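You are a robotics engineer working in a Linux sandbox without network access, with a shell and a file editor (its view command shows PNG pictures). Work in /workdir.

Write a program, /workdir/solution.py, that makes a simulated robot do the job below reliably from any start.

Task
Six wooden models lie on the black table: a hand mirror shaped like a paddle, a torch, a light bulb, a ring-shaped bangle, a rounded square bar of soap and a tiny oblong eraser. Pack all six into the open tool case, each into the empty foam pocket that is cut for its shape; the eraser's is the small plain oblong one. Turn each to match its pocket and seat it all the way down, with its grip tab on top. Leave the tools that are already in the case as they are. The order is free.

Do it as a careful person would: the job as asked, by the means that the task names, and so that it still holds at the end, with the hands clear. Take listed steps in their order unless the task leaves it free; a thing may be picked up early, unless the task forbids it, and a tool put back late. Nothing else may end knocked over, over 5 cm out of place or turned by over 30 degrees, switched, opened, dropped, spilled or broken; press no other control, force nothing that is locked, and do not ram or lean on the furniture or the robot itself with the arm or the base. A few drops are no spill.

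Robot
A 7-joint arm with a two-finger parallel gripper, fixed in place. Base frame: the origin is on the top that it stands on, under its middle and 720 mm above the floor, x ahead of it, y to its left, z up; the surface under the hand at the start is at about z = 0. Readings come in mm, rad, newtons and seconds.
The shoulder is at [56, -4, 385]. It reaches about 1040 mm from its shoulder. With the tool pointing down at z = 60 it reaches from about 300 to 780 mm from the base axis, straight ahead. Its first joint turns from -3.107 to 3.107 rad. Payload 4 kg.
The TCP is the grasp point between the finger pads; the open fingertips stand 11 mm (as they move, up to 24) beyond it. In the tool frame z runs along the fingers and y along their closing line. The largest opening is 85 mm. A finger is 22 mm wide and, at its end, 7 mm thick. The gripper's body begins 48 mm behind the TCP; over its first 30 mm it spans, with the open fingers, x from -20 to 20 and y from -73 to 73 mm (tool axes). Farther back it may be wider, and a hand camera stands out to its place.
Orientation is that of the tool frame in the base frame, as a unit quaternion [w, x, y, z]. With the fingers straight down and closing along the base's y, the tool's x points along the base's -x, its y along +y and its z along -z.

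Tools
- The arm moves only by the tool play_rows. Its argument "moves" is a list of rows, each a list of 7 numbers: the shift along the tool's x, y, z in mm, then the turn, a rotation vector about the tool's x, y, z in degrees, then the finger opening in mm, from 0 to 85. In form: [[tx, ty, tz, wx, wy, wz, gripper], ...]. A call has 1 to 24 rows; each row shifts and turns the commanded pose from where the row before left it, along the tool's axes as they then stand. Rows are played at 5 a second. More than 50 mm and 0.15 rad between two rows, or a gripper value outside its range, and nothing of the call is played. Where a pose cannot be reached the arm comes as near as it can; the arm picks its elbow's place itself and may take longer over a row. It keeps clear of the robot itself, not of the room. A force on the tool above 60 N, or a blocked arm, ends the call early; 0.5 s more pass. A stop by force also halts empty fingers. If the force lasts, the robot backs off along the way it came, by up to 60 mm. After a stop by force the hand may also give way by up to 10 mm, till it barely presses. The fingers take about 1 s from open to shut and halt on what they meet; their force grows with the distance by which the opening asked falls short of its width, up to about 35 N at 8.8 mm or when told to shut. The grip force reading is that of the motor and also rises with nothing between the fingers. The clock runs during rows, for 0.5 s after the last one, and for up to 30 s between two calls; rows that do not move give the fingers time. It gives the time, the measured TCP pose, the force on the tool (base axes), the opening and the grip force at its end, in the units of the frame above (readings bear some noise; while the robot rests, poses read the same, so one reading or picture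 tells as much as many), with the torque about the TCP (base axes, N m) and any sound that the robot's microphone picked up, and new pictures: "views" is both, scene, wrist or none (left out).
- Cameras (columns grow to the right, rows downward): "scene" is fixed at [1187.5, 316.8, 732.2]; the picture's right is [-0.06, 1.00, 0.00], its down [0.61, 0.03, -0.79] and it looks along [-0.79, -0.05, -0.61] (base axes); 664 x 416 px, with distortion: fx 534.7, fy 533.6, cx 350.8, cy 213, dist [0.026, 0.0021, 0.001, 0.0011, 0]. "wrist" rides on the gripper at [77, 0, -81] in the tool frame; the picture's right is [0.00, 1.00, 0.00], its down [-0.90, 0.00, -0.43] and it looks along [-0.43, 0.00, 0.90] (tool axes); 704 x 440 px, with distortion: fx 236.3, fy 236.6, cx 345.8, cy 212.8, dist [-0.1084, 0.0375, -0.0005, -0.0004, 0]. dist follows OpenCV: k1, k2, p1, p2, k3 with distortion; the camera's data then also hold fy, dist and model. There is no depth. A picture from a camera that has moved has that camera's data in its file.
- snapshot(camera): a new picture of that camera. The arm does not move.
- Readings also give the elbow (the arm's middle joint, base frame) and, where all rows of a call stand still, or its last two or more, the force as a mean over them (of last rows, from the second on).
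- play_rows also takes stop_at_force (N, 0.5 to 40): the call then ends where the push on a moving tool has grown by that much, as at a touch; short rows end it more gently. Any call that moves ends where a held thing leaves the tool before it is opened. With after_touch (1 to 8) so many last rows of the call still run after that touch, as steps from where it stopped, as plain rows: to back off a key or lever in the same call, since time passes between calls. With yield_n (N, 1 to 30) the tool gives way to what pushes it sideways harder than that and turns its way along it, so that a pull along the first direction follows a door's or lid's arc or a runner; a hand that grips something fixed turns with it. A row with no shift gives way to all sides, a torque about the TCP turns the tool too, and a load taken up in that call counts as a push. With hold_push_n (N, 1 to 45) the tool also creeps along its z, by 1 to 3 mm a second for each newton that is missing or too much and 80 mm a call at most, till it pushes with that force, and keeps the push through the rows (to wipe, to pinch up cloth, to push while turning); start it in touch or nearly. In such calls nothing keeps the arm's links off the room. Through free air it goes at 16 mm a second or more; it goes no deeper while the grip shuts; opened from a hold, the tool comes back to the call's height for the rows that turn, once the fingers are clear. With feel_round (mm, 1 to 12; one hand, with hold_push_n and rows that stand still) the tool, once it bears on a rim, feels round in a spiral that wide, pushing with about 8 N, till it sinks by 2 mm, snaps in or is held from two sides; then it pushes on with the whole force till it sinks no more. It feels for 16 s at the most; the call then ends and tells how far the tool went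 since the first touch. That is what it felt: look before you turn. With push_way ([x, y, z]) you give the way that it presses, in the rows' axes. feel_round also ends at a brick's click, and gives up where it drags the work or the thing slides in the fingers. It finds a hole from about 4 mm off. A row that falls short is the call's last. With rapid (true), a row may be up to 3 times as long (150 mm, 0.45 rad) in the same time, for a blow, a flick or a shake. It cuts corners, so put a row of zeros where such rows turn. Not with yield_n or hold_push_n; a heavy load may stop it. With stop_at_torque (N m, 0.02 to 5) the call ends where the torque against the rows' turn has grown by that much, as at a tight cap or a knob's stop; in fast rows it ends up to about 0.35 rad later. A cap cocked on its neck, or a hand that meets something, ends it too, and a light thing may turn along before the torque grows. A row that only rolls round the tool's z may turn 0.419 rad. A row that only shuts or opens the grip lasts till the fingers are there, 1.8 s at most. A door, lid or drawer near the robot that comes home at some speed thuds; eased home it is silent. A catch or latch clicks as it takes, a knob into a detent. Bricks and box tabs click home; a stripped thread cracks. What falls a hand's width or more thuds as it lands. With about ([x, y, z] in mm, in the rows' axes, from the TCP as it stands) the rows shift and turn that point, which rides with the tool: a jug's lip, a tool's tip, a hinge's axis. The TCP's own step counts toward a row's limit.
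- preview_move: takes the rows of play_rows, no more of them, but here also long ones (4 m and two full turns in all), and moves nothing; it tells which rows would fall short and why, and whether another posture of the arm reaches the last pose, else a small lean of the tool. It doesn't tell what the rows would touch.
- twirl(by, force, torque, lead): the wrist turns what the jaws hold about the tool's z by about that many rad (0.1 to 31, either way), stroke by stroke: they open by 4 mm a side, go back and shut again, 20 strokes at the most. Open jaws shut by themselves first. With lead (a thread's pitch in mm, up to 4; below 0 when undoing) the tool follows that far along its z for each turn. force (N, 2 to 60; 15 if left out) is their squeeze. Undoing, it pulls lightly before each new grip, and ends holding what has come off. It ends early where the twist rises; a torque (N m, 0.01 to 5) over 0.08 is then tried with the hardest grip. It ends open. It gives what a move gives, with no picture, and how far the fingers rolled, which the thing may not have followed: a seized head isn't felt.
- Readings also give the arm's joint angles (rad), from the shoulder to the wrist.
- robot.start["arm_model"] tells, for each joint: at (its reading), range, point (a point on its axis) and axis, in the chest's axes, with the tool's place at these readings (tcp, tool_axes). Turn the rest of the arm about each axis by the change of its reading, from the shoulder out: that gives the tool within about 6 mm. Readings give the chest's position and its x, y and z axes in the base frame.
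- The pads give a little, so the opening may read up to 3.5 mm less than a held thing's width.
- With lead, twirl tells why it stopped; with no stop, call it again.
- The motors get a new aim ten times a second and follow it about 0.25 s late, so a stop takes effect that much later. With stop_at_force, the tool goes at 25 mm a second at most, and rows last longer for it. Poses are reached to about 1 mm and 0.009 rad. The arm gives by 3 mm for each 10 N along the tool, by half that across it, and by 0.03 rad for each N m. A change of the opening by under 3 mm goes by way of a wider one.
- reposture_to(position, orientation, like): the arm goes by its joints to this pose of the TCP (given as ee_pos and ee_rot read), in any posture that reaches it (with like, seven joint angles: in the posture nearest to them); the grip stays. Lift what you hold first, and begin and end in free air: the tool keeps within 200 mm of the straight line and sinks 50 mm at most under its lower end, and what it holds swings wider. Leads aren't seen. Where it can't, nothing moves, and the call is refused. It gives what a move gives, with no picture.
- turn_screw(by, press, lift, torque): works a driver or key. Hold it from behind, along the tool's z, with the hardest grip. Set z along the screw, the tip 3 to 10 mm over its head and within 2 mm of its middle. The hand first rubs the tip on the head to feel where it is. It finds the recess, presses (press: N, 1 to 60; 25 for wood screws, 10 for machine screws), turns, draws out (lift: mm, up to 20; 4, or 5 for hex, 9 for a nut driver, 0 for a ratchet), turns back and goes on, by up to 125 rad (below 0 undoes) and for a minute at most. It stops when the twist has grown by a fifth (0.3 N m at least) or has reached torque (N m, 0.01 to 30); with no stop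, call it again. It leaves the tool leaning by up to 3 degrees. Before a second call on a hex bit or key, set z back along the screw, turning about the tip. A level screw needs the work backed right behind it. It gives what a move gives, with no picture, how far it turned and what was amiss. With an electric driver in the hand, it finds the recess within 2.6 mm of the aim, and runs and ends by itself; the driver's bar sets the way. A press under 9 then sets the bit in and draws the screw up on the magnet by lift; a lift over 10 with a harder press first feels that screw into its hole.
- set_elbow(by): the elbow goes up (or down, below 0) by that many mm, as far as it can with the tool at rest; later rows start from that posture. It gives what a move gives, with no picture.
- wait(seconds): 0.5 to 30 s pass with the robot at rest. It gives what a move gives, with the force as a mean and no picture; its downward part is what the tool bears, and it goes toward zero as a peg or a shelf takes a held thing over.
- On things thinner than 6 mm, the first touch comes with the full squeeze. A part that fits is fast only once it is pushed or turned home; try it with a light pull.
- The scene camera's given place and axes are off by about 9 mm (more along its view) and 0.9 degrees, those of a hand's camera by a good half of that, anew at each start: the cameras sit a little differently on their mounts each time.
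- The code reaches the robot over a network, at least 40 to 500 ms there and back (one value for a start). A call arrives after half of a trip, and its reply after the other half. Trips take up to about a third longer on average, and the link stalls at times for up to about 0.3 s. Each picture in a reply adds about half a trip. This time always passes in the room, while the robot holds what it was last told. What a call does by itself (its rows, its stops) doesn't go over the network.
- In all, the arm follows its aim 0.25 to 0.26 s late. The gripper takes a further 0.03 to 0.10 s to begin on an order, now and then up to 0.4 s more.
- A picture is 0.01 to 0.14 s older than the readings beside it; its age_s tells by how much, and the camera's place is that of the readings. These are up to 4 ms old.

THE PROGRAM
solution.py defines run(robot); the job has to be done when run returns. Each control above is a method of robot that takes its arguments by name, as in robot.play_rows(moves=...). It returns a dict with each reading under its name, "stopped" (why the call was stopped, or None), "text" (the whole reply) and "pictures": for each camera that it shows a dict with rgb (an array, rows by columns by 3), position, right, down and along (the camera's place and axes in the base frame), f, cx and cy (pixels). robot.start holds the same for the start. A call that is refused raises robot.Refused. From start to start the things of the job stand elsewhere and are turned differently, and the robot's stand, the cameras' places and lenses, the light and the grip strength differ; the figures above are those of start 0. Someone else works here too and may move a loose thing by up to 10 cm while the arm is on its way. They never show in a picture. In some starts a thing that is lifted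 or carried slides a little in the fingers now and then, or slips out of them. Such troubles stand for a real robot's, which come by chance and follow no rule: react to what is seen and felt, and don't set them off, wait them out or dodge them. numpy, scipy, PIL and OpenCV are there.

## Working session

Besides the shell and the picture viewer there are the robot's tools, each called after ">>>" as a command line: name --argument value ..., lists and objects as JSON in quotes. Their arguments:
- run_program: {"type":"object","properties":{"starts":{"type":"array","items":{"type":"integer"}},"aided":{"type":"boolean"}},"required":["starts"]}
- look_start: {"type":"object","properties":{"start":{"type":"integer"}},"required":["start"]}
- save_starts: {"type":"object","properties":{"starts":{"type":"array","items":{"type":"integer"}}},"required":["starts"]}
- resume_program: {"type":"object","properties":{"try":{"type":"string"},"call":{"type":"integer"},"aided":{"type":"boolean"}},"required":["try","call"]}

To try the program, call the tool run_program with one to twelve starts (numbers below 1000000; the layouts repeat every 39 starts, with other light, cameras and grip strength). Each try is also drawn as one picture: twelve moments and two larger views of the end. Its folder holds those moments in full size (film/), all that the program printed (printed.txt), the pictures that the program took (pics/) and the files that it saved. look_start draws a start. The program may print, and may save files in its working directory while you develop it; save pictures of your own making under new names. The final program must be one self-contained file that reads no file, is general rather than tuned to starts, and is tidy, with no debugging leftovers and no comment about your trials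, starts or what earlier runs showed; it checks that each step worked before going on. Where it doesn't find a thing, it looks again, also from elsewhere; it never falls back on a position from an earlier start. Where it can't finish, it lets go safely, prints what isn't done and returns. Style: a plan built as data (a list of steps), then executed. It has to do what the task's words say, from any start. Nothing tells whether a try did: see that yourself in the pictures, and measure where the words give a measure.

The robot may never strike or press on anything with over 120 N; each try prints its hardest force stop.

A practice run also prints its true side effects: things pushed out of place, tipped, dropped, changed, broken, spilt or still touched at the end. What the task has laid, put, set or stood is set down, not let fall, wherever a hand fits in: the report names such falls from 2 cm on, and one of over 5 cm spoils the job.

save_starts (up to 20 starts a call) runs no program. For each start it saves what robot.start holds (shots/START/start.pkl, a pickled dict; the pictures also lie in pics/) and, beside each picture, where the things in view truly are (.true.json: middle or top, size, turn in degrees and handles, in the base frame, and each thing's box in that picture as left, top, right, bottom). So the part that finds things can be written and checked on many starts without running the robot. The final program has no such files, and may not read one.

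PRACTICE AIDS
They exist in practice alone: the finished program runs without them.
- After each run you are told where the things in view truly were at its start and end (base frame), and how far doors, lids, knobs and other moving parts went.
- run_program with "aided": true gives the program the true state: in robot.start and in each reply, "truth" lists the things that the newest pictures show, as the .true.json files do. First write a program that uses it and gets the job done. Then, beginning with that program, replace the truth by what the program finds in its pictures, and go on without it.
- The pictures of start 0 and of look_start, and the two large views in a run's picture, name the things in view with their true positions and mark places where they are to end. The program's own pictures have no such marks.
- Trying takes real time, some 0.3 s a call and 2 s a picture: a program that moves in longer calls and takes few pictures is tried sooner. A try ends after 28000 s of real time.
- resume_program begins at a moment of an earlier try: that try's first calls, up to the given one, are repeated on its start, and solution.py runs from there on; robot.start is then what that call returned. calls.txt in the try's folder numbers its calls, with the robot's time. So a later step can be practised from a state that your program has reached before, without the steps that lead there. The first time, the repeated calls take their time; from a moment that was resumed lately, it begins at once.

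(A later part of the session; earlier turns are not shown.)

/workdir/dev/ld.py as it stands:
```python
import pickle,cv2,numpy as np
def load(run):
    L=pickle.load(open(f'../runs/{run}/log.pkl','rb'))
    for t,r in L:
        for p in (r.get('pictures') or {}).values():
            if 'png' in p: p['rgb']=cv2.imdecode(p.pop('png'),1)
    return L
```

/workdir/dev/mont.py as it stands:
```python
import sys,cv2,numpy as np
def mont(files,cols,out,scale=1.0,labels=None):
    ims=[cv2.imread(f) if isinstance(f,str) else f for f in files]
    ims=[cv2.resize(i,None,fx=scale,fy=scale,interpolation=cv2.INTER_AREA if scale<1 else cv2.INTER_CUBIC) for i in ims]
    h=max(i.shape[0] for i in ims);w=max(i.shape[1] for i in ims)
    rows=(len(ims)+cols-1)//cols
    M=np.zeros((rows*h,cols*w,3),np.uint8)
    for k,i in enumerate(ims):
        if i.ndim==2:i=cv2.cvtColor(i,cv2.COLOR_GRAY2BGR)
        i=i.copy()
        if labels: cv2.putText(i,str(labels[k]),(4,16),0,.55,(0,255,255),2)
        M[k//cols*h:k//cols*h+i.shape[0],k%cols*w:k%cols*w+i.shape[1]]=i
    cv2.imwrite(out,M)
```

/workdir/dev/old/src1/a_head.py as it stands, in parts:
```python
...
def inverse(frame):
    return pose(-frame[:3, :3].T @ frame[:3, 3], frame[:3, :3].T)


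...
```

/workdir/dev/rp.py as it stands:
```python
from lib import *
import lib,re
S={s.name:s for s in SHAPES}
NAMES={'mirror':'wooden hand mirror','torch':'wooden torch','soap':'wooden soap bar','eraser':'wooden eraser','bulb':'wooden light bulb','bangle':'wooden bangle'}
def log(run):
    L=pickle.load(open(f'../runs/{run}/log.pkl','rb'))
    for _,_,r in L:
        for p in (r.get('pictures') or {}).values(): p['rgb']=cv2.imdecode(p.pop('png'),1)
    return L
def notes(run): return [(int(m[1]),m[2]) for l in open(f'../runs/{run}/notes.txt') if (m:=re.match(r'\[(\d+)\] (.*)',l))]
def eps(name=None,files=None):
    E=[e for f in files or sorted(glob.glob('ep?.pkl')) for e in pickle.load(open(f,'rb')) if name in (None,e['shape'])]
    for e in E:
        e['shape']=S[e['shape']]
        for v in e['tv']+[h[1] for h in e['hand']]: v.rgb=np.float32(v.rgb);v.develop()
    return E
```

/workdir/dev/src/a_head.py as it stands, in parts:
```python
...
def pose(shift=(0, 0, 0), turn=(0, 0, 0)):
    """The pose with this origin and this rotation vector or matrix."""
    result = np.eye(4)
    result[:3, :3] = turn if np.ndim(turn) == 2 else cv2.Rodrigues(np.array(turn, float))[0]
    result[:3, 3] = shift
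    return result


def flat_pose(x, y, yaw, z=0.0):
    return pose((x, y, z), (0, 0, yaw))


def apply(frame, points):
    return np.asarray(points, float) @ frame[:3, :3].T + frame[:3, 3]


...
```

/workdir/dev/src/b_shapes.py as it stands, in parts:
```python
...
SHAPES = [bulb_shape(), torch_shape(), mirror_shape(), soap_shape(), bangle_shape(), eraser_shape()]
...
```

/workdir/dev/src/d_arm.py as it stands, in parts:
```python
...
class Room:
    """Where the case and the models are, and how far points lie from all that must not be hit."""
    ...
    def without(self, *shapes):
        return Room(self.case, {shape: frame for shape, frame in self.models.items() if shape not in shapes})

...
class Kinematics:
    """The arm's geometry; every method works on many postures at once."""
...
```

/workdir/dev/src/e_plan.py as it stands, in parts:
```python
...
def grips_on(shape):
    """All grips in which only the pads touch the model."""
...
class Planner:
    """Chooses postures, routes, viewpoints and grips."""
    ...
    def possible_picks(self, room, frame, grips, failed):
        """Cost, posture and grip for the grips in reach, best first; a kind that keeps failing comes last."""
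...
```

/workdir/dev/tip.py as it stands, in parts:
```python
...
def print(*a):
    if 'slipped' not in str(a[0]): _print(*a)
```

View /tmp/m1.png

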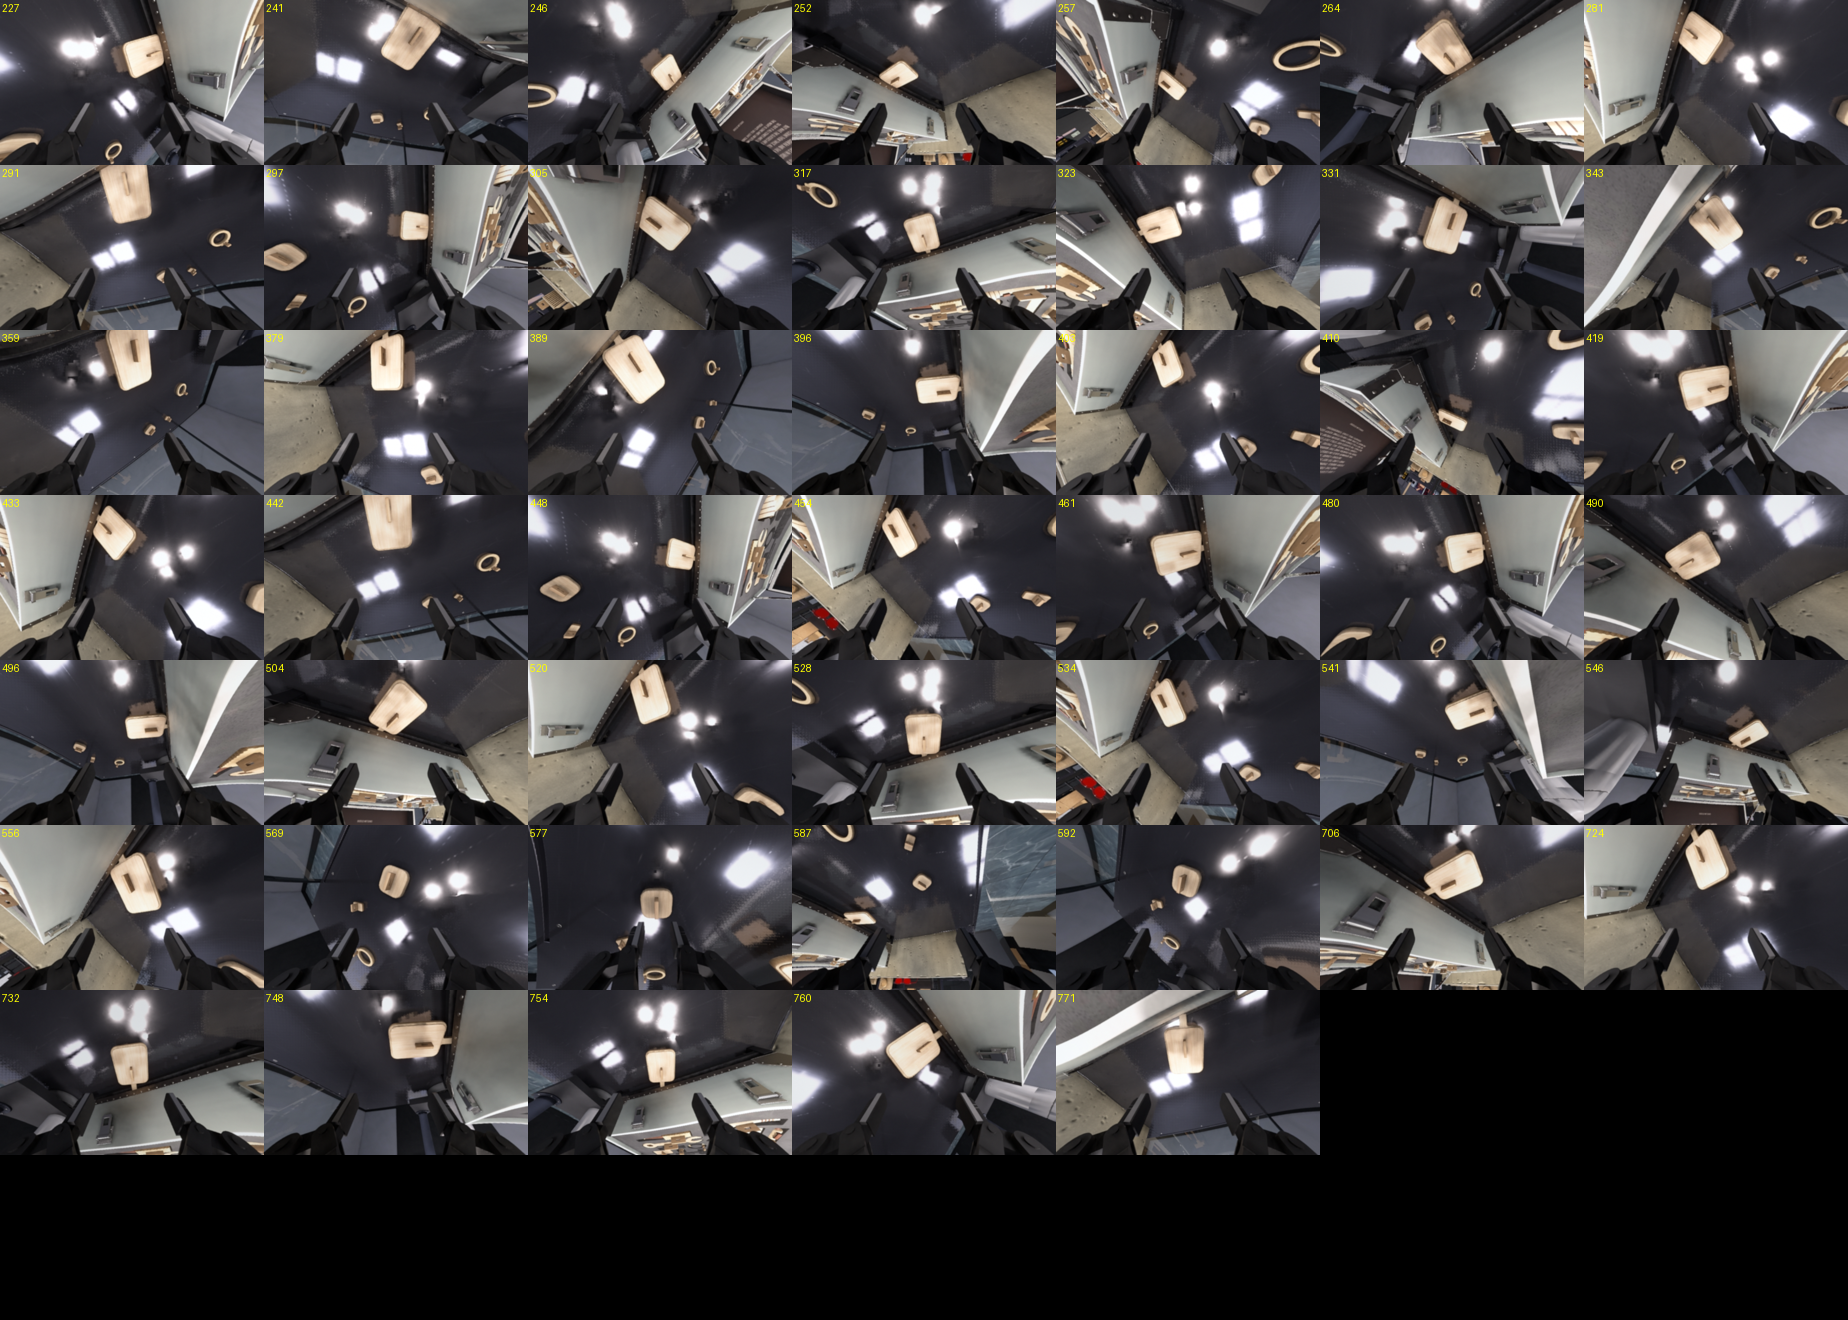

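```bash
cd /workdir/dev; cat src/c_vision.py
```

```text
# ------------------------------------------------------------------------------------ vision

GOOD_FIT = 0.55                 # the score from which a fit is believed
SURE_FIT = 0.72                 # the score from which no better one is looked for
SLIDING = (8, 8, 0.5, 0.003, 0.003, 0.2)    # how far a pose may be off, along and about x, y and z
ANY_WAY = (6, 6, 6, 0.2, 0.2, 0.2)
UPRIGHT, TIPPED, ASKEW = range(3)           # how a model may lie: on its base, on any face, on other things


def tool_pose(reading):
    return pose(reading["ee_pos"], Rotation.from_quat(np.roll(reading["ee_rot"], -1)).as_matrix())


def picture_pose(picture):
    axes = np.column_stack([picture["right"], picture["down"], picture["along"]])
    return pose(picture["position"], Rotation.from_matrix(axes).as_matrix())


def sample(image, pixels):
    """Interpolated values at a 2-D array of pixel places."""
    return cv2.remap(image, pixels.astype(np.float32), None, cv2.INTER_LINEAR,
                     borderMode=cv2.BORDER_REPLICATE)


def disc(radius):
    return cv2.getStructuringElement(cv2.MORPH_ELLIPSE, (2 * radius + 1,) * 2)


def fill(image, outline, value=1):
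    cv2.fillPoly(image, [np.round(np.reshape(outline, (-1, 2)) * 16).astype(np.int32)], value, shift=4)


def hull(points):
    """Indices of the convex hull, anticlockwise as a picture shows it."""
    return cv2.convexHull(np.float32(points), clockwise=True, returnPoints=False)[:, 0]


def ramp(values, low, high):
    return np.clip((values - low) / (high - low), 0, 1)


def fingertip(gap):
    """How far the fingertips stand beyond the TCP."""
    return np.interp(gap, (0, 20, 40, 60, 85), (24, 23.7, 22, 18.6, 11))


def hand_parts(gap):
    """The parts of the hand that its own camera sees, in the tool's frame."""
    tip, inner = fingertip(gap), gap / 2
    link = np.vstack([block((-14, inner, tip - 56), (14, inner + 27, tip - 49)),
                      block((-18, 0, -80), (18, 64, -66))])
    finger = [block((-11, inner, tip - 41), (11, inner + 8, tip)),
              block((-13, inner, tip - 52), (13, inner + 15, tip - 40)), link]
    return finger + [part * (1, -1, 1) for part in finger] + [block((-22, -30, -90), (22, 30, -47))]


@dataclass
class Camera:
    """What is learnt about a camera: where it sits on its carrier, and its colour cast."""
    mount: np.ndarray
    blue_gain: float = 1.03


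class View:
    """One picture, and the pose of what carries its camera."""

    def __init__(self, picture, camera, carrier, gap=None):
        self.rgb = np.asarray(picture["rgb"], np.float32)
        self.camera, self.carrier, self.gap = camera, carrier, gap
        self.focal = np.array([picture["f"], picture.get("fy", picture["f"])])
        self.centre = np.array([picture["cx"], picture["cy"]])
        self.lens = picture.get("dist", np.zeros(5))
        self.develop()

    @property
    def eye(self):
        return self.carrier @ self.camera.mount

    def develop(self):
        """Works out the maps of wood, of what may be wood, of shade and of what the hand leaves free."""
        red, blue = self.rgb[..., 0], self.rgb[..., 2]
        warm = ramp(red - self.camera.blue_gain * blue, 5, 40)
        # Overexposed wood is as white as glare, but it ends sharply where glare fades out.
        crisp = ramp(cv2.morphologyEx(red, cv2.MORPH_GRADIENT, disc(2)), 120, 165)
        pale = ramp(red, 90, 250) * cv2.GaussianBlur(cv2.dilate(crisp, disc(3)), (0, 0), 1.5)
        self.wood = np.dstack([warm, np.maximum(warm, pale)]).astype(np.float32)
        self.solid = np.maximum(warm, ramp(red, 170, 230)).astype(np.float32)
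        self.shade = -2.5 * np.log(cv2.GaussianBlur(blue + self.rgb[..., 1], (0, 0), 0.6) + 30)
        self.free = np.pad(np.ones_like(red, bool)[5:-5, 5:-5], 5)
        if self.gap is not None:
            self.free &= ~self.cover(hand_parts(self.gap), self.carrier)

    def cover(self, parts, frame):
        """The pixels that convex parts take up, with a small border."""
        covered = np.zeros(self.rgb.shape[:2], np.uint8)
        for part in parts:
            local = apply(inverse(self.eye) @ frame, part)
            if local[:, 2].min() > 5:
                fill(covered, self.pixels(along_outline(local[hull(local[:, :2] / local[:, 2:])], 3)[0]))
        return cv2.dilate(covered, disc(4)) > 0

    def cover_foam(self, outlines, room):
        """The pixels that outlines on the foam take up."""
        covered = np.zeros(self.free.shape, np.uint8)
        for outline in outlines if self.eye[2, 3] > FOAM_TOP else ():
            local = apply(inverse(self.eye) @ room.case, along_outline(prism(outline, FOAM_TOP), 5)[0])
            if local[:, 2].max() > 5:
                fill(covered, self.pixels(local[local[:, 2] > 5]))
        return covered

    def clear_of(self, room):
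        """The same view without the room's wooden things, and with what outshines the foam taken for wood."""
        view = copy(self)
        view.free = self.free & (cv2.dilate(self.cover_foam(PACKED_TOOLS, room), disc(4)) == 0)
        for shape, frame in room.models.items():
            view.free &= ~self.cover(shape.parts, frame)
        foam, red = self.cover_foam([FOAM], room) > 0, self.rgb[..., 0]
        if (foam & view.free).any():
            bright = foam * ramp(red, min(np.median(red[foam & view.free]) + 30, 200), 250)
            view.wood = np.float32(np.dstack([self.wood, np.maximum(self.wood[..., 0], bright)]))
        return view

    def pixels(self, local):
        """Pixel places of points in the camera's frame."""
        flat = local[..., :2] / np.maximum(local[..., 2:], 1)
        flat = flat / np.maximum(length(flat) / 2.2, 1)[..., None]
        x, y = flat[..., 0], flat[..., 1]
        k1, k2, p1, p2, k3 = self.lens
        r = x * x + y * y
        scale = 1 + r * (k1 + r * (k2 + r * k3)) + 2 * (p1 * y + p2 * x)
        return np.stack([x * scale + p2 * r, y * scale + p1 * r], -1) * self.focal + self.centre

    def project(self, points):
        return self.pixels(apply(inverse(self.eye), points))

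    def shows(self, points, room=None):
        """Which points are in the picture, and hidden by neither the hand nor the room."""
        local = apply(inverse(self.eye), points)
        limit = np.array(self.free.shape[::-1]) - 1
        place = np.clip(np.round(self.pixels(local)), 0, limit).astype(int)
        seen = (self.free[place[..., 1], place[..., 0]] > 0) & (local[..., 2] > 20)
        return seen & ~room.hides(self.eye[:3, 3], points) if room else seen


def along_outline(corners, step, drawn=None):
    """Evenly spaced points on a closed outline, with its direction at each."""
    sides = np.roll(corners, -1, 0) - corners
    spans = length(sides if drawn is None else np.roll(drawn, -1, 0) - drawn) + 1e-9
    ends = np.cumsum(spans)
    places = np.arange(step / 2, ends[-1], step)
    side = np.searchsorted(ends, places)
    share = 1 - (ends[side] - places) / spans[side]
    return corners[side] + share[:, None] * sides[side], unit(sides[side])


def foam_edges(outlines, layer):
    rims = [along_outline(prism(outline, FOAM_TOP - 1), 5) for outline in outlines]
    return (*map(np.vstack, zip(*rims)), layer)


def shape_edges(shape, view, frame):
    """Points on the silhouette of the model's body, on that of its tab, and round the tab's shaded faces."""
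    eye = apply(inverse(frame), view.eye[:3, 3])
    to_eye = inverse(view.eye) @ frame

    def drawn(points):
        local = apply(to_eye, points)
        return np.clip(local[:, :2] / np.maximum(local[:, 2:], 10), -2.5, 2.5) * view.focal

    extent = drawn(shape.corners)
    origin, size = extent.min(0) - 4, np.ptp(extent, axis=0) + 9
    step = max(1.5, size.max() / 50)
    mask, rims = np.zeros(size[::-1].astype(int), np.uint8), []
    for part in shape.parts:
        flat = drawn(part)
        rim = hull(flat)
        fill(mask, flat[rim] - origin)
        rims.append(along_outline(part[rim], step, flat[rim]))
    points, directions = map(np.vstack, zip(*rims))
    flat = drawn(points)
    beyond = flat + 1.8 * unit(drawn(points + 0.1 * directions) - flat)[:, ::-1] * (-1, 1) - origin
    column, row = np.clip(np.round(beyond), 0, size - 1).astype(int).T
    outer, on_tab = mask[row, column] == 0, np.arange(len(points))[::-1] < len(rims[-1][0])
    edges = [(points[which], directions[which], "wood") for which in (outer & ~on_tab, outer & on_tab)]
    foot, top = shape.parts[-1][[(0, 4, 6, 2) * 2, (1, 5, 7, 3) * 2], :]
    faces = [np.float32(drawn([foot[k], foot[k + 1], top[k + 1], top[k]])) for k in range(4)]
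    facing = [-cv2.contourArea(face, oriented=True) > 1.1 * cv2.arcLength(face, True) for face in faces]
    if any(facing) and apply(inverse(shape.tab), eye)[2] > -shape.tab_size[2]:
        first = next(k for k in range(4) if facing[k] and not facing[k - 1])
        run = slice(first, first + sum(facing) + 1)
        rim = np.vstack([foot[run], top[run][::-1]])
        edges.append((*along_outline(rim, step, drawn(rim)), "shade"))
    return edges


def find_edges(view, frame, edges, reach, room):
    """Looks across each expected edge for the step in the picture.

    Returns the visible points, their normals, the places found and each step's strength.
    """
    found = []
    for points, directions, layer in edges:
        seen = view.shows(apply(frame, points), room)
        if not seen.any():
            continue
        points, directions = points[seen], directions[seen]
        pixels = view.project(apply(frame, points))
        normals = unit(view.project(apply(frame, points + 0.1 * directions)) - pixels)[:, ::-1] * (-1, 1)
        offsets = np.arange(-reach - 2, reach + 2.1, 0.5)
        profile = sample(getattr(view, layer), pixels[:, None] + offsets[:, None] * normals[:, None])
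        steps = profile[:, :-6] + profile[:, 1:-5] - profile[:, 5:-1] - profile[:, 6:]
        steps = np.atleast_3d(steps).max(2) / 2
        offsets = offsets[3:-3]
        best = 1 + np.argmax((np.tanh(steps) * (1 - 0.4 * (offsets / reach) ** 2))[:, 1:-1], 1)
        before, peak, after = (steps[np.arange(len(best)), best + k] for k in (-1, 0, 1))
        fine = np.clip(0.25 * (after - before) / np.maximum(2 * peak - before - after, 1e-3), -0.5, 0.5)
        places = pixels + (offsets[best] + fine)[:, None] * normals
        found.append((points, normals, places, ramp(peak, 0.12, 0.45)))
    return [np.concatenate(column) for column in zip(*found)]


@dataclass
class Fit:
    frame: np.ndarray
    score: float                # share of the expected edges that the pictures bear out
    seen: float                 # share of the expected edges that are in view
    count: int                  # number of points that were compared


def judge(views, edges_of, frame, room=None):
    support, expected = [np.zeros(0)], 0
    for view in views:
        edges = edges_of(view, frame)
        expected += sum(len(points) for points, _, _ in edges)
        found = find_edges(view, frame, edges, 3, room)
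        if found:
            points, _, places, strength = found
            miss = length(view.project(apply(frame, points)) - places)
            slack = 0.8 + 0.6 * view.focal[0] / length(apply(frame, points) - view.eye[:3, 3])
            support.append(strength * np.exp(-0.5 * (miss / slack) ** 2))
    support = np.concatenate(support)
    count = max(len(support), 15)
    return Fit(frame, support.sum() / count, len(support) / max(expected, 1), count)


def judge_tab(shape, views, frame, room):
    return judge(views, lambda view, frame: shape_edges(shape, view, frame)[1:], frame, room)


def refine(views, edges_of, frame, spread, reaches, axes=None, room=None, mount_spread=()):
    """Moves a frame till its edges meet those in the pictures.

    spread tells how far it may be off, along and about the given axes. With a mount_spread,
    the camera's mount is corrected as well.
    """
    axes = frame if axes is None else axes
    local, camera = inverse(axes) @ frame, views[0].camera
    mount, scales = camera.mount, np.array([*spread, *mount_spread], float)

    def unpack(values):
        values = values * scales
        return (axes @ pose(values[:3], values[3:6]) @ local,
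                mount @ pose(values[6:9], values[9:]) if mount_spread else mount)

    def misses(values, matches):
        placed, mounted = unpack(values)
        return np.concatenate([
            ((view.pixels(apply(inverse(view.carrier @ mounted) @ placed, points)) - places) * normals).sum(1)
            for view, (points, normals, places, _) in matches])

    values, identity = np.zeros(len(scales)), np.eye(len(scales))
    for reach in reaches:
        matches = [(view, found) for view in views
                   if (found := find_edges(view, frame, edges_of(view, frame), reach, room))]
        if not matches:
            break
        strength = np.concatenate([found[3] for _, found in matches])
        miss = misses(values, matches)
        rates = np.column_stack([(misses(values + 1e-3 * way, matches) - miss) / 1e-3 for way in identity])
        step = np.zeros(len(scales))
        for softness in (1.0, 0.5, 0.25, 0.25):
            weights = 0.5 * strength / (1 + ((miss + rates @ step) / (softness * reach)) ** 2)
            weighted = rates.T * weights
            step = -np.linalg.solve(weighted @ rates + identity, weighted @ miss + values)
        values = values + step
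        frame, camera.mount = unpack(values)
    return judge(views, edges_of, frame, room)


def grid(low, high, cell, height):
    x, y = np.meshgrid(np.arange(low[0], high[0], cell), np.arange(low[1], high[1], cell))
    return np.stack([x, y, np.full(x.shape, height)], -1)


def spot_case(view, around, radius, turns, cell):
    """Rough poses of the case, each with how well its white rim and tools match the view; best first."""
    low, high = FOAM.min(0) - 12, FOAM.max(0) + 12
    light = np.full(grid(low, high, cell, 0).shape[:2], 230, np.float32)
    wood = np.zeros_like(light)
    fill(light, (FOAM - low) / cell, 125)
    for outline in OTHER_POCKETS + [pocket_outline(shape) for shape in SHAPES]:
        fill(light, (outline - low) / cell, 85)
    for outline in PACKED_TOOLS:
        fill(light, (outline - low) / cell, 220)
        fill(wood, (outline - low) / cell, 1)
    ground, matches = grid(low - radius, high + radius, cell, FOAM_TOP), []
    red = np.ascontiguousarray(view.rgb[..., 0])
    warmth = ramp(red - view.rgb[..., 2], 12, 45)
    grain = np.indices(ground.shape[:2]).sum(0) % 2     # without it, a blank area would match anything
    layers = (red, light, 120, 30 * grain), (warmth, wood, 0.1, 0.2 * grain)
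    for turn in turns:
        frame = around @ flat_pose(0, 0, turn)
        points = apply(frame, ground)
        pixels, seen = view.project(points), view.shows(points)
        match = sum(cv2.matchTemplate(np.float32(np.where(seen, sample(image, pixels), blank) + speckle),
                                      cv2.GaussianBlur(template, (0, 0), 1), cv2.TM_CCOEFF_NORMED)
                    for image, template, blank, speckle in layers)
        _, score, _, place = cv2.minMaxLoc(match / 2)
        matches.append((frame @ flat_pose(*(np.array(place) * cell - radius), 0), score))
    return sorted(matches, key=lambda match: -match[1])


def fit_case(views, case, spread, reaches, empty, mount_spread=()):
    """Fits the rims of the empty pockets; for a rough fit, also the foam's own rim and the tools."""
    edges = [foam_edges([*OTHER_POCKETS, *map(pocket_outline, empty)], "shade")]
    if reaches[0] > 6:
        edges += [foam_edges([FOAM], "shade"), foam_edges(PACKED_TOOLS, "wood")]
    return refine(views, lambda view, frame: edges, case, spread, reaches, mount_spread=mount_spread)


def find_case(hand_view, fixed_view):
    """The case's rough pose, if the two views together bear one out."""
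    def witness(view, guess):
        case, match = spot_case(view, guess, 96, np.radians((-3, 0, 3)), 8)[0]
        fit = fit_case([view], case, (20, 20, 0.1, 1e-3, 1e-3, 0.05), (10, 8, 5), SHAPES)
        return match + fit.score * fit.seen, fit.frame

    options = [(1.15, None)]
    for view in (hand_view, fixed_view):
        for guess, _ in spot_case(view, flat_pose(400, 0, 0), 850, np.radians(np.arange(0, 360, 5)), 8)[:3]:
            (near, near_case), (far, far_case) = witness(hand_view, guess), witness(fixed_view, guess)
            options.append((near + far, near_case if near > 0.5 else far_case))
    return max(options, key=lambda option: option[0])[1]


def fit_model(shape, views, frame, room, spread=None):
    """Fits a model that lies still; unless a spread is given, it stays true to the table."""
    axes = pose(apply(frame, shape.centre))
    if spread is None and frame[2, 3] > 100:
        spread = ANY_WAY
    elif spread is None and shape.axle is not None:
        axle = frame @ shape.axle
        across = unit(np.cross((0, 0, 1), axle[:3, 0]))
        axes = pose(axle[:3, 3], np.column_stack([axle[:3, 0], across, np.cross(axle[:3, 0], across)]))
        spread = (8, 8, 1.5, 0.3, 0.03, 0.2)
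    elif spread is None:
        spread = (8, 8, 2, 0.15, 0.15, 0.2) if tilt_of(frame) > 0.15 else SLIDING
    fit = refine(views, partial(shape_edges, shape), frame, spread, (8, 6, 4, 3, 2), axes, room)
    return replace(fit, frame=shape.at_rest(fit.frame))


def fit_held_model(shape, view, frame, room):
    """Fits a model in the fingers, and tells whether it has plainly slid or swung between the pads."""
    def silhouette(view, frame):
        return shape_edges(shape, view, frame)[:2]

    closing = view.carrier[:3, 1]
    level = unit(np.cross(closing, (0, 0, -1)))
    pads = pose(apply(view.carrier, (0, 0, 16)), np.column_stack([level, closing, np.cross(level, closing)]))
    still = refine([view], silhouette, frame, (0.4, 0.5, 0.4, 0.004, 0.004, 0.01), (4, 3, 3), pads, room)
    if still.score > 0.92 or still.seen < 0.1:
        return still, False
    options = [(max(still.score, GOOD_FIT), still)]
    for slide, swing in itertools.product((2, 6, 10), (0, 0.12, -0.12, 0.35, -0.35)):
        axes = pads @ pose((0, 0, slide), (0, swing, 0))
        spread = (0.4, 0.5, 2.5, 0.005, 0.06 if swing else 0.004, 0.01)
        fit = refine([view], silhouette, axes @ inverse(pads) @ frame, spread, (8, 6, 4, 3, 3), axes, room)
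        doubt = 0.04 + 2 / fit.count + 0.07 * bool(swing)
        options.append((fit.score * np.sqrt(min(fit.count / still.count, 1)) - doubt, fit))
    best = max(options, key=lambda option: option[0])[1]
    return best, best is not still


def wood_patches(views, room, level):
    """Middle and radius of each patch on the table or foam that all views show as wood."""
    ground = (apply(room.case, grid(FOAM.min(0) + 8, FOAM.max(0) - 8, 3, FOAM_TOP + 7)) if level
              else apply(room.table, grid(*TABLE, 3, 7)))
    wood, seen = np.uint8(room.without(*SHAPES).from_things(ground) > 3), False
    for view in views:
        eye = view.eye[:3, 3]
        shown = view.shows(ground, room) & (length(ground - eye) < 2.4 * (eye[2] - level))
        wood &= ~shown | (sample(view.solid, view.project(ground)) > 0.5)
        seen = seen | shown
    count, labels = cv2.connectedComponents(cv2.morphologyEx(wood & seen, cv2.MORPH_CLOSE, disc(2)))
    patches = [np.float32(ground[labels == label][:, :2]) for label in range(1, count)]
    circles = [cv2.minEnclosingCircle(points) for points in patches if len(points) > 30]
    return [(np.array([*middle, room.level_under((*middle, level))]), radius) for middle, radius in circles]


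def match_shadows(shape, views, room, middle, radius, stances):
    """Poses near a patch, each with how well the model's shadow from each eye matches the wood."""
    cell = max(1.5, shape.radius / 45)
    half, slide = cell * round((shape.radius + 55) / cell), cell * round(min(0.8 * radius + 6, 130) / cell)
    ground = middle + grid([-half - slide] * 2, [half + slide] * 2, cell, 0)
    maps = [np.float32(view.shows(ground, room) * (sample(view.solid, view.project(ground)) - 0.5))
            for view in views]
    for stance, yaw in itertools.product(stances, np.radians(np.arange(0, 360, 7.5 if shape.radius > 80 else 15))):
        frame, match = pose(middle, (0, 0, yaw)) @ stance, 0
        for view, wood in zip(views, maps):
            eye, shadow = view.eye[:3, 3], np.zeros([round(2 * half / cell)] * 2, np.uint8)
            for part in shape.parts:
                rays = apply(frame, part) - eye
                flat = (eye - middle + rays * (middle[2] - eye[2]) / rays[:, 2:])[:, :2]
                fill(shadow, (flat[hull(flat)] + half) / cell)
            border = cv2.dilate(shadow, disc(4)) - shadow
            template = np.float32(shadow / max(shadow.sum(), 1) - border / max(border.sum(), 1))
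            match = match + cv2.matchTemplate(wood, template, cv2.TM_CCORR) / len(views)
        _, score, _, place = cv2.minMaxLoc(match)
        yield score, shifted(frame, (*(np.array(place) * cell - slide), 0))


def guess_poses(shape, views, room, middle, radius, lie):
    """The few poses near a patch that are worth fitting."""
    stances = shape.rests[:1] if lie == UPRIGHT else shape.rests
    if lie == ASKEW:
        slope = min(0.45, 22 / shape.radius)
        turns = [pose(turn=turn) for turn in prism([(0, 0), *arc(0, 0, slope, 0, 300, 6)], 0)]
        stances = [raised(shape.on_table((turn @ rest)[:3, :3]), height) for rest in stances for turn in turns
                   for height in ((12, 0, -16, -32) if middle[2] else (4,)) if -height < shape.radius - 20]
    guesses = sorted(match_shadows(shape, views, room, middle, radius, stances), key=lambda guess: -guess[0])
    guesses = [frame for match, frame in guesses if match > max(0.35, guesses[0][0] - 0.15)]
    count = 30 if lie == ASKEW else 6
    return guesses[:count] + [frame for frame in guesses[count:] if tilt_of(frame) < 0.1][:2]


def roll_to_tab(shape, views, frame, room):
    """Rolls a round model till its tab best explains the edges, and the wood beside its body."""
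    rolled = np.array([frame @ shape.axle @ pose(turn=(roll, 0, 0)) @ inverse(shape.axle)
                       for roll in np.radians(np.arange(0, 360, 3))])
    fits = [judge_tab(shape, views, option, room) for option in rolled]
    evidence = np.array([(fit.score - 0.25) * fit.count for fit in fits])
    tabs = carry(rolled @ shape.tab, prism(np.linspace((-0.4, 0), (0.4, 0), 7) * shape.tab_size[0], -2, -6, -10))
    for view in views:
        beside = np.float32((view.solid - 0.5) * ~view.cover(shape.body, frame))
        evidence += (sample(beside, view.project(tabs)) * view.shows(tabs, room)).sum(1)
    return rolled[evidence.argmax()]


def fits_on_patch(shape, views, room, middle, radius, lie):
    """The ways in which a model may make up a patch of wood, their scores cut where they are in doubt."""
    def fitted(frame):
        fit = fit_model(shape, views, frame, room, ANY_WAY if lie == ASKEW else None)
        return replace(fit, score=fit.score - 0.06 * (lie == ASKEW) - max(0.45 - fit.seen, 0))

    guesses = guess_poses(shape, views[:2], room, middle, radius, lie)
    if shape in room.models and length(room.models[shape][:3, 3] - middle) < 80 and (middle[2] or lie == ASKEW):
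        guesses.append(room.models[shape])
    fits = sorted(map(fitted, guesses), key=lambda fit: -fit.score)
    if shape.axle is not None:
        fits = [fitted(roll_to_tab(shape, views, fit.frame, room)) for fit in fits[:1] if fit.score > 0.42]
    return [fit for fit in fits if fit.score > GOOD_FIT]


def find_models(shapes, views, room, level, worst_lie):
    """The poses of those of the models that the views show on the table or the foam."""
    views = [view.clear_of(room.without(*shapes)) for view in views]
    patches, ranking, found = [], [], {}
    for middle, radius in wood_patches(views, room, level):
        around = middle + prism(arc(0, 0, 0.7 * radius, count=9), 7)
        near = [view for view in views if view.shows(around, room).mean() > 0.5]
        patches.append((sorted(near, key=lambda view: length(view.eye[:3, 3] - middle))[:3], middle, radius))
    for shape in shapes:
        for lie in range(worst_lie + 1):
            fits = [(fit, judge_tab(shape, near, fit.frame, room)) for near, middle, radius in patches
                    if near and radius > 0.4 * shape.radius
                    for fit in fits_on_patch(shape, near, room, middle, radius, lie)]
            ranking += [(fit.score + 0.3 * tab.score + 0.05 * (tilt_of(fit.frame) < 0.15), shape, fit.frame)
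                        for fit, tab in fits]
            if any(fit.score > SURE_FIT for fit, _ in fits):
                break
    for _, shape, frame in sorted(ranking, key=lambda entry: -entry[0]):
        if shape not in found and all(other.distance(apply(inverse(place) @ frame, shape.centre)) > 0
                                      for other, place in found.items()):
            found[shape] = frame
    return found
```

>>> save_starts --starts '[28,29,30,32,33,34,35,36,37,38]'

```text
shots/28: start.pkl, pics/000_scene.true.json, pics/000_wrist.true.json
shots/29: start.pkl, pics/000_scene.true.json, pics/000_wrist.true.json
shots/30: start.pkl, pics/000_scene.true.json, pics/000_wrist.true.json
shots/32: start.pkl, pics/000_scene.true.json, pics/000_wrist.true.json
shots/33: start.pkl, pics/000_scene.true.json, pics/000_wrist.true.json
shots/34: start.pkl, pics/000_scene.true.json, pics/000_wrist.true.json
shots/35: start.pkl, pics/000_scene.true.json, pics/000_wrist.true.json
shots/36: start.pkl, pics/000_scene.true.json, pics/000_wrist.true.json
shots/37: start.pkl, pics/000_scene.true.json, pics/000_wrist.true.json
shots/38: start.pkl, pics/000_scene.true.json, pics/000_wrist.true.json
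```

```bash
cd /workdir/dev; python - <<'E'
import json,numpy as np,glob
names={'mirror':'wooden hand mirror','torch':'wooden torch','soap':'wooden soap bar','eraser':'wooden eraser','bulb':'wooden light bulb','bangle':'wooden bangle'}
for s in range(39):
    T={}
    for f in glob.glob(f'../shots/{s}/pics/*.true.json'):
        d=json.load(open(f))
        for t in (d if isinstance(d,list) else d.get('things',d)): T[t['name']]=t
    mp=T.get('mirror pocket'); tp=T.get('torch pocket')
    if not mp: print(s,'no');continue
    y=np.radians(mp['yaw']);R=np.array([[np.cos(y),-np.sin(y)],[np.sin(y),np.cos(y)]])
    o=np.array(mp['top'][:2])+R@(6,96.8)
    out=[]
    for k,n in names.items():
        if n in T:
            t=T[n];p=R.T@(np.array(t['centre'][:2])-o)
            out.append(f"{k[:3]}({p[0]:.0f},{p[1]:.0f},{t['yaw']-mp['yaw']:.0f}°"+(f" Z{t['foot_top_z'][0]:.0f}" if abs(t['foot_top_z'][0])>2 else '')+(f" T{t['tilt']}" if t['tilt']>3 else '')+")")
    print(s,mp['top'][2],tp and tp['top'][2],' '.join(out))
E
```

```text
0 189.0 173.0 mir(5,382,18°) tor(99,609,18°) soa(-119,700,-30°) era(-181,531,84°) bul(-212,346,133°) ban(-356,363,130°)
1 189.0 173.0 mir(66,366,152°) tor(-93,683,90°) soa(-297,643,-119°) era(-198,628,77°) bul(-281,415,131°) ban(-468,286,-162°)
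2 189.0 173.0 mir(-14,340,78°) tor(31,562,-21°) soa(-102,674,77°) era(-200,704,-115°) bul(-304,620,117°) ban(-408,163,-84°)
3 189.0 173.0 mir(208,334,-3°) tor(74,523,168°) soa(-159,551,-137°) era(-323,596,-61°) bul(-295,485,97°) ban(-487,605,170°)
4 189.0 173.0 mir(139,328,179°) tor(-89,618,186°) soa(-50,750,106°) era(-304,696,4°) bul(-164,324,4°) ban(-174,477,142°)
5 189.0 173.0 mir(48,423,-170°) tor(45,670,99°) soa(-94,677,86°) era(-156,387,-133°) bul(-303,419,-144°) ban(-431,205,-77°)
6 189.0 173.0 mir(-57,511,177°) tor(180,647,57°) soa(38,626,70°) era(-335,409,64°) bul(-270,619,21°) ban(-378,510,-103°)
7 189.0 173.0 mir(-35,340,120°) tor(-65,539,-6°) soa(-2,662,-173°) era(-268,547,115°) bul(-282,340,-32°) ban(-470,586,-3°)
8 189.0 173.0 mir(225,443,-112°) tor(48,776,-137°) soa(-294,366,-210°) era(-159,658,-190°) bul(-196,347,-89°) ban(-592,362,1°)
9 189.0 173.0 mir(-25,308,143°) tor(119,593,70°) soa(-137,632,-37°) era(-316,735,72°) bul(-215,367,102°) ban(-384,158,92°)
10 189.0 173.0 mir(187,453,99°) tor(30,675,255°) soa(-197,734,120°) era(-149,641,10°) bul(-212,392,22°) ban(-580,352,249°)
11 189.0 173.0 mir(79,335,137°) tor(-84,749,106°) soa(-221,516,93°) era(-200,312,89°) bul(-264,624,159°) ban(-498,341,160°)
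12 189.0 173.0 mir(126,290,109°) tor(19,582,-55°) soa(-112,711,-100°) era(-329,746,-157°) bul(-226,493,100°) ban(-231,611,-127°)
13 189.0 173.0 mir(168,347,-45°) tor(177,662,-118°) soa(-166,609,-89°) era(-227,470,164°) bul(-208,396,9°) ban(-482,467,146°)
14 189.0 173.0 mir(-11,355,-130°) tor(-65,659,166°) soa(-242,481,-5°) era(-298,673,-82°) bul(-200,346,-52°) ban(-428,416,-72°)
15 189.0 173.0 mir(126,570,6°) tor(17,767,82°) soa(-189,683,37°) era(-311,702,-144°) bul(-213,441,-184°) ban(-466,192,-85°)
16 189.0 173.0 mir(208,401,15°) tor(123,642,-50°) soa(-254,750,159°) era(-311,561,-22°) bul(-110,422,-32°) ban(-402,274,66°)
17 189.0 173.0 mir(-32,336,44°) tor(99,703,178°) soa(-235,657,-111°) era(-322,326,-113°) bul(-276,442,103°) ban(-410,441,-122°)
18 189.0 173.0 mir(34,281,63°) tor(73,591,128°) soa(-221,640,-30°) era(-223,526,-40°) bul(-242,352,-8°) ban(-389,459,-95°)
19 189.0 173.0 mir(1,615,-127°) tor(217,610,-129°) soa(-101,407,-103°) era(-196,665,98°) bul(-203,378,-175°) ban(-531,355,17°)
20 198.0 186.0 mir(45,343,160°) tor(15,732,-8°) soa(-133,740,88°) era(-271,699,24°) bul(-193,440,53°) ban(-512,532,-81°)
21 189.0 173.0 mir(155,380,-121°) tor(129,630,-7°) soa(-202,610,-151°) era(-141,507,-17°) bul(-176,345,-91°) ban(-399,438,-20°)
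22 189.0 173.0 mir(193,462,262°) tor(-137,551,261°) soa(-320,657,35°) era(-167,385,89°) bul(-36,346,58°) ban(-401,227,183°)
23 189.0 173.0 mir(13,363,166°) tor(180,650,-114°) soa(-76,666,146°) era(-211,520,10°) bul(-235,374,-149°) ban(-465,465,147°)
24 189.0 173.0 mir(-22,315,129°) tor(232,489,-2°) soa(-132,628,160°) era(-286,621,2°) bul(-222,440,53°) ban(-370,432,88°)
25 189.0 173.0 mir(228,360,150°) tor(54,727,-91°) soa(-113,619,-133°) era(-305,687,-40°) bul(-328,594,-18°) ban(-176,411,107°)
26 189.0 173.0 mir(75,285,107°) tor(19,582,-77°) soa(-181,624,161°) era(-320,732,-13°) bul(-222,392,118°) ban(-570,476,164°)
27 189.0 173.0 mir(108,354,-61°) tor(-10,616,-55°) soa(-271,687,76°) era(-300,398,-130°) bul(-205,392,35°) ban(-204,545,119°)
28 189.0 173.0 mir(67,650,135°) tor(-126,741,-88°) soa(-103,384,0°) era(-174,482,119°) bul(-185,380,95°) ban(-464,534,-35°)
29 198.0 186.0 mir(167,301,77°) tor(192,657,154°) soa(-139,746,219°) era(-167,395,29°) bul(-295,552,12°) ban(-412,187,7°)
30 189.0 173.0 mir(159,382,68°) tor(59,717,30°) soa(-212,500,85°) era(-299,318,-151°) bul(-195,401,-120°) ban(-276,637,175°)
31 200.0 192.0 mir(-76,272,80° Z49) tor(122,449,75°) soa(-95,735,-151°) era(-238,758,137°) bul(-226,543,168°) ban(-349,608,-146°)
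32 189.0 173.0 mir(119,369,1°) tor(-36,770,-90°) soa(-174,796,4°) era(-132,492,-114°) bul(-306,429,-193°) ban(-595,424,19°)
33 189.0 173.0 mir(20,329,33°) tor(202,505,88°) soa(-55,721,83°) era(-329,542,27°) bul(-64,541,-142°) ban(-497,555,-52°)
34 189.0 173.0 mir(110,478,-178°) tor(40,646,-127°) soa(-303,758,-9°) era(-306,658,145°) bul(-164,358,112°) ban(-187,561,96°)
35 189.0 173.0 mir(138,319,154°) tor(98,701,-126°) soa(-240,725,-38°) era(-314,468,76°) bul(-148,448,34°) ban(-223,559,53°)
36 189.0 173.0 mir(220,463,87°) tor(141,710,-90°) soa(-205,751,-109°) era(-338,698,152°) bul(-164,426,138°) ban(-467,507,-168°)
37 189.0 173.0 mir(102,400,10°) tor(108,762,117°) soa(-193,674,90°) era(-276,439,-64°) bul(-196,442,52°) ban(-338,362,81°)
38 189.0 173.0 mir(48,348,-144°) tor(51,694,-47°) soa(-122,709,104°) era(-220,622,-20°) bul(-166,424,49°) ban(-593,411,-138°)
```

```bash
cd /workdir/dev; export OMP_NUM_THREADS=1 OPENBLAS_NUM_THREADS=1; cat lib.py | head -50; cat ep.py | head -40; cat > t40.py <<'E'
from lib import *
import pickle,json,time
st=pickle.load(open('../shots/31/start.pkl','rb'))
S={s.name:s for s in SHAPES}
kin=Kinematics(st);pl=Planner(kin)
case=flat_pose(506,-250,0)@pose((0,0,14),(0.031,0,0))
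print(apply(case@S['mirror'].seat,(0,0,0)),apply(case@S['torch'].seat,(0,0,0)))
m=S['mirror']
for out in (0,15,30,60):
    F=flat_pose(430,17,np.radians(80),49)@pose((out,0,0))
    room=Room(case,{m:F})
    picks=pl.possible_picks(room.without(m),F,grips_on(m),[])
    print(out,len(picks))
    for c,q,g in picks[:6]:
        h=inverse(m.tab)@g.hold
        print('  ',round(c,1),g.width,round(np.degrees(np.arcsin(h[2,0]))),np.round((F@g.hold)[:3,2],2),g.packs,np.round(h[:3,3]))
E
python t40.py
```

```text
import glob,pickle,time,json,os
for f in sorted(glob.glob(os.path.dirname(os.path.abspath(__file__))+'/src/*.py')): exec(compile(open(f).read(),f,'exec'))
from ld import load
from mont import mont
np.set_printoptions(suppress=True,linewidth=200,precision=2)
def err(A,B):
    D=inverse(B)@A;return np.r_[D[:3,3],np.degrees(turn_vector(D))]
def mkview(r,cam,m0):
    p=r['pictures']['wrist'];return View(p,cam,pose(r['ee_pos'],picture_pose(p)[:3,:3]@m0[:3,:3].T),r['finger_gap'])
def mount0(r): return inverse(tool_pose(r))@picture_pose(r['pictures']['wrist'])
def draw(view,edges,frame,size=(400,300),room=None,zoom=None):
    P=np.vstack([e[0] for e in edges]);u=view.project(apply(frame,P));u=np.clip(u,0,view.rgb.shape[1::-1]);c=(u.min(0)+u.max(0))/2;k=zoom or min(np.array(size)/(np.ptp(u,axis=0)*1.25+16))
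    M=np.array([[k,0,size[0]/2-c[0]*k],[0,k,size[1]/2-c[1]*k]]);im=cv2.warpAffine(view.rgb.astype(np.uint8)[...,::-1],M,size,flags=cv2.INTER_CUBIC)
    for p,_,l in edges:
        W=apply(frame,p)
        for q,s in zip(view.project(W)*k+M[:,2],view.shows(W,room)): cv2.circle(im,(int(q[0]*8),int(q[1]*8)),9,(255,80,0) if not s else (0,0,255) if l=='wood' else (0,255,0),-1,cv2.LINE_AA,3)
    return im
Planner.next_transfer=lambda s,room,sh:next(filter(None,s.transfers(room,sh)),None)
"""episodes from logs: per run camera, case; per grasp: table views, in-hand views"""
from rp import *
import ast
def setup(run):
    L=log(run);N=notes(run);m0=mount0(L[0][2]);cam=Camera(m0)
    end=next(i for i,t in N if t.startswith('measure_case'))
    idx=[i for i in range(1,end+1) if 'wrist' in (L[i][2].get('pictures') or {})][-4:]
    t=next(x for i in idx+[0] for x in L[i][2]['truth'] if x['name']=='mirror pocket')
    case=flat_pose(*t['top'][:2],np.radians(t['yaw']))@flat_pose(6,96.8,0)
    views=[mkview(L[i][2],cam,m0) for i in idx]
    foam=apply(case,grid((-300,195),(330,240),10,FOAM_TOP))
    red,_,blue=np.median(np.vstack([sample(v.rgb,v.project(foam))[v.shows(foam)] for v in views]),0);cam.blue_gain=red/blue
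    for v in views: v.develop()
    for reaches in ((14,12,10,8,6),(8,6,6,4),(4,3,2,2)): case=fit_case(views,case,(10,10,5,.01,.01,.05),reaches,SHAPES,mount_spread=(5,5,6,.01,.01,.01)).frame
    return L,N,m0,cam,case
def pics(L,a,b): return [i for i in range(a+1,b+1) if 'wrist' in (L[i][2].get('pictures') or {})]
def tr(L,i,sh): return next((x for x in L[i][2].get('truth') or [] if x['name']==NAMES[sh.name]),None)
def episodes(run):
    L,N,m0,cam,case=setup(run);room=Room(case);E=[];prev=0;e=None
    for i,t in N:
        w=t.split()
        if w[0]=='inspect': e=dict(run=run,shape=S[w[1]],table=pics(L,prev,i),hand=[])
        elif w[0]=='choose_grip': e['grip']=' '.join(w[4:7])
        elif w[0]=='approach': e['table']+=pics(L,prev,i)
        elif w[0]=='grasp':
            e['tool']=tool_pose(L[i][2]);e['gi']=i
            e['tv']=[mkview(L[k][2],cam,m0) for k in e['table']]
            f=find_models([e['shape']],e['tv'][:-1],room,room.level_under(e['tool'][:3,3]),False)
            if e['shape'] in f and 'twist=0.0' in e['grip']:
                e['frame']=fit_model(e['shape'],e['tv'],f[e['shape']],room).frame;e['room']=room;E.append(e)
        elif w[0]=='measure_load' and 'done' not in e: e['hand'].append((i,mkview(L[i][2],cam,m0),tr(L,i,e['shape'])))
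        elif w[0]=='confirm': e['done']=1
        if w[0] not in('REFUSED','QERR','SOUND','stopped'): prev=i
    return E
if __name__=='__main__':
    import sys
    E=[e for r in sys.argv[2:] for e in episodes(r)]
    for e in E:
        e['shape']=e['shape'].name
        for v in e['tv']+[h[1] for h in e['hand']]:
[ 500.   -352.61  199.91] [648.   -99.84 191.74]
0 82
   0.7 7 -25 [-0.07 -0.42 -0.91] True [ 9. -0. 12.]
   0.7 7 35 [-0.1  -0.56 -0.82] True [12.  0. 12.]
   0.8 7 40 [-0.11 -0.63 -0.77] True [14.  0. 11.]
   0.8 7 -30 [-0.09 -0.49 -0.87] True [11. -0. 12.]
   1.0 7 45 [-0.12 -0.7  -0.71] True [15.  0. 11.]
   1.1 7 -35 [-0.1  -0.56 -0.82] True [12. -0. 12.]
15 101
   0.4 7 -20 [-0.06 -0.34 -0.94] True [ 7. -0. 12.]
   0.5 7 30 [-0.09 -0.49 -0.87] True [11.  0. 12.]
   0.6 7 -25 [-0.07 -0.42 -0.91] True [ 9. -0. 12.]
   0.6 7 35 [-0.1  -0.56 -0.82] True [12.  0. 12.]
   0.7 7 -15 [-0.04 -0.25 -0.97] True [ 5. -0. 12.]
   0.8 7 40 [-0.11 -0.63 -0.77] True [14.  0. 11.]
30 128
   0.2 7 -15 [-0.04 -0.25 -0.97] True [ 5. -0. 12.]
   0.2 7 -10 [-0.03 -0.17 -0.98] True [ 4. -0. 12.]
   0.3 7 25 [-0.07 -0.42 -0.91] True [ 9.  0. 12.]
   0.4 7 -20 [-0.06 -0.34 -0.94] True [ 7. -0. 12.]
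   0.4 7 30 [-0.09 -0.49 -0.87] True [11.  0. 12.]
   0.6 7 -25 [-0.07 -0.42 -0.91] True [ 9. -0. 12.]
60 355
   0.0 7 0 [-0. -0. -1.] True [ 0. -0. 10.]
   0.0 7 -5 [-0.02 -0.09 -1.  ] True [ 2. -0. 11.]
   0.1 7 -10 [-0.03 -0.17 -0.98] True [ 4. -0. 12.]
   0.1 7 15 [-0.04 -0.25 -0.97] True [ 5.  0. 12.]
   0.2 7 20 [-0.06 -0.34 -0.94] True [ 7.  0. 12.]
   0.2 7 5 [ 0.02  0.09 -1.  ] True [-2.  0. 11.]
```

```bash
cd /workdir/dev; for f in src/*.py; do cmp $f old/src7/$(basename $f); done; cat src/*.py | cmp - ../solution.py && echo "solution.py = src7"; cat ed.py; ls ../runs | tail -3
```

```text
solution.py = src7
class Ed:
    def __init__(s,p): s.p='/workdir/dev/'+p;s.s=open(s.p).read()
    def __enter__(s): return s
    def __exit__(s,t,*a):
        if t is None: open(s.p,'w').write(s.s)
    def rep(s,a,b): assert s.s.count(a)==1,(s.s.count(a),a);s.s=s.s.replace(a,b)
    def span(s,a,b,new):
        assert s.s.count(a)==1,(s.s.count(a),a);i=s.s.index(a);j=s.s.index(b,i+len(a)) if b else len(s.s);s.s=s.s[:i]+new+s.s[j:]
026_start37
026_start38
027_start70
```

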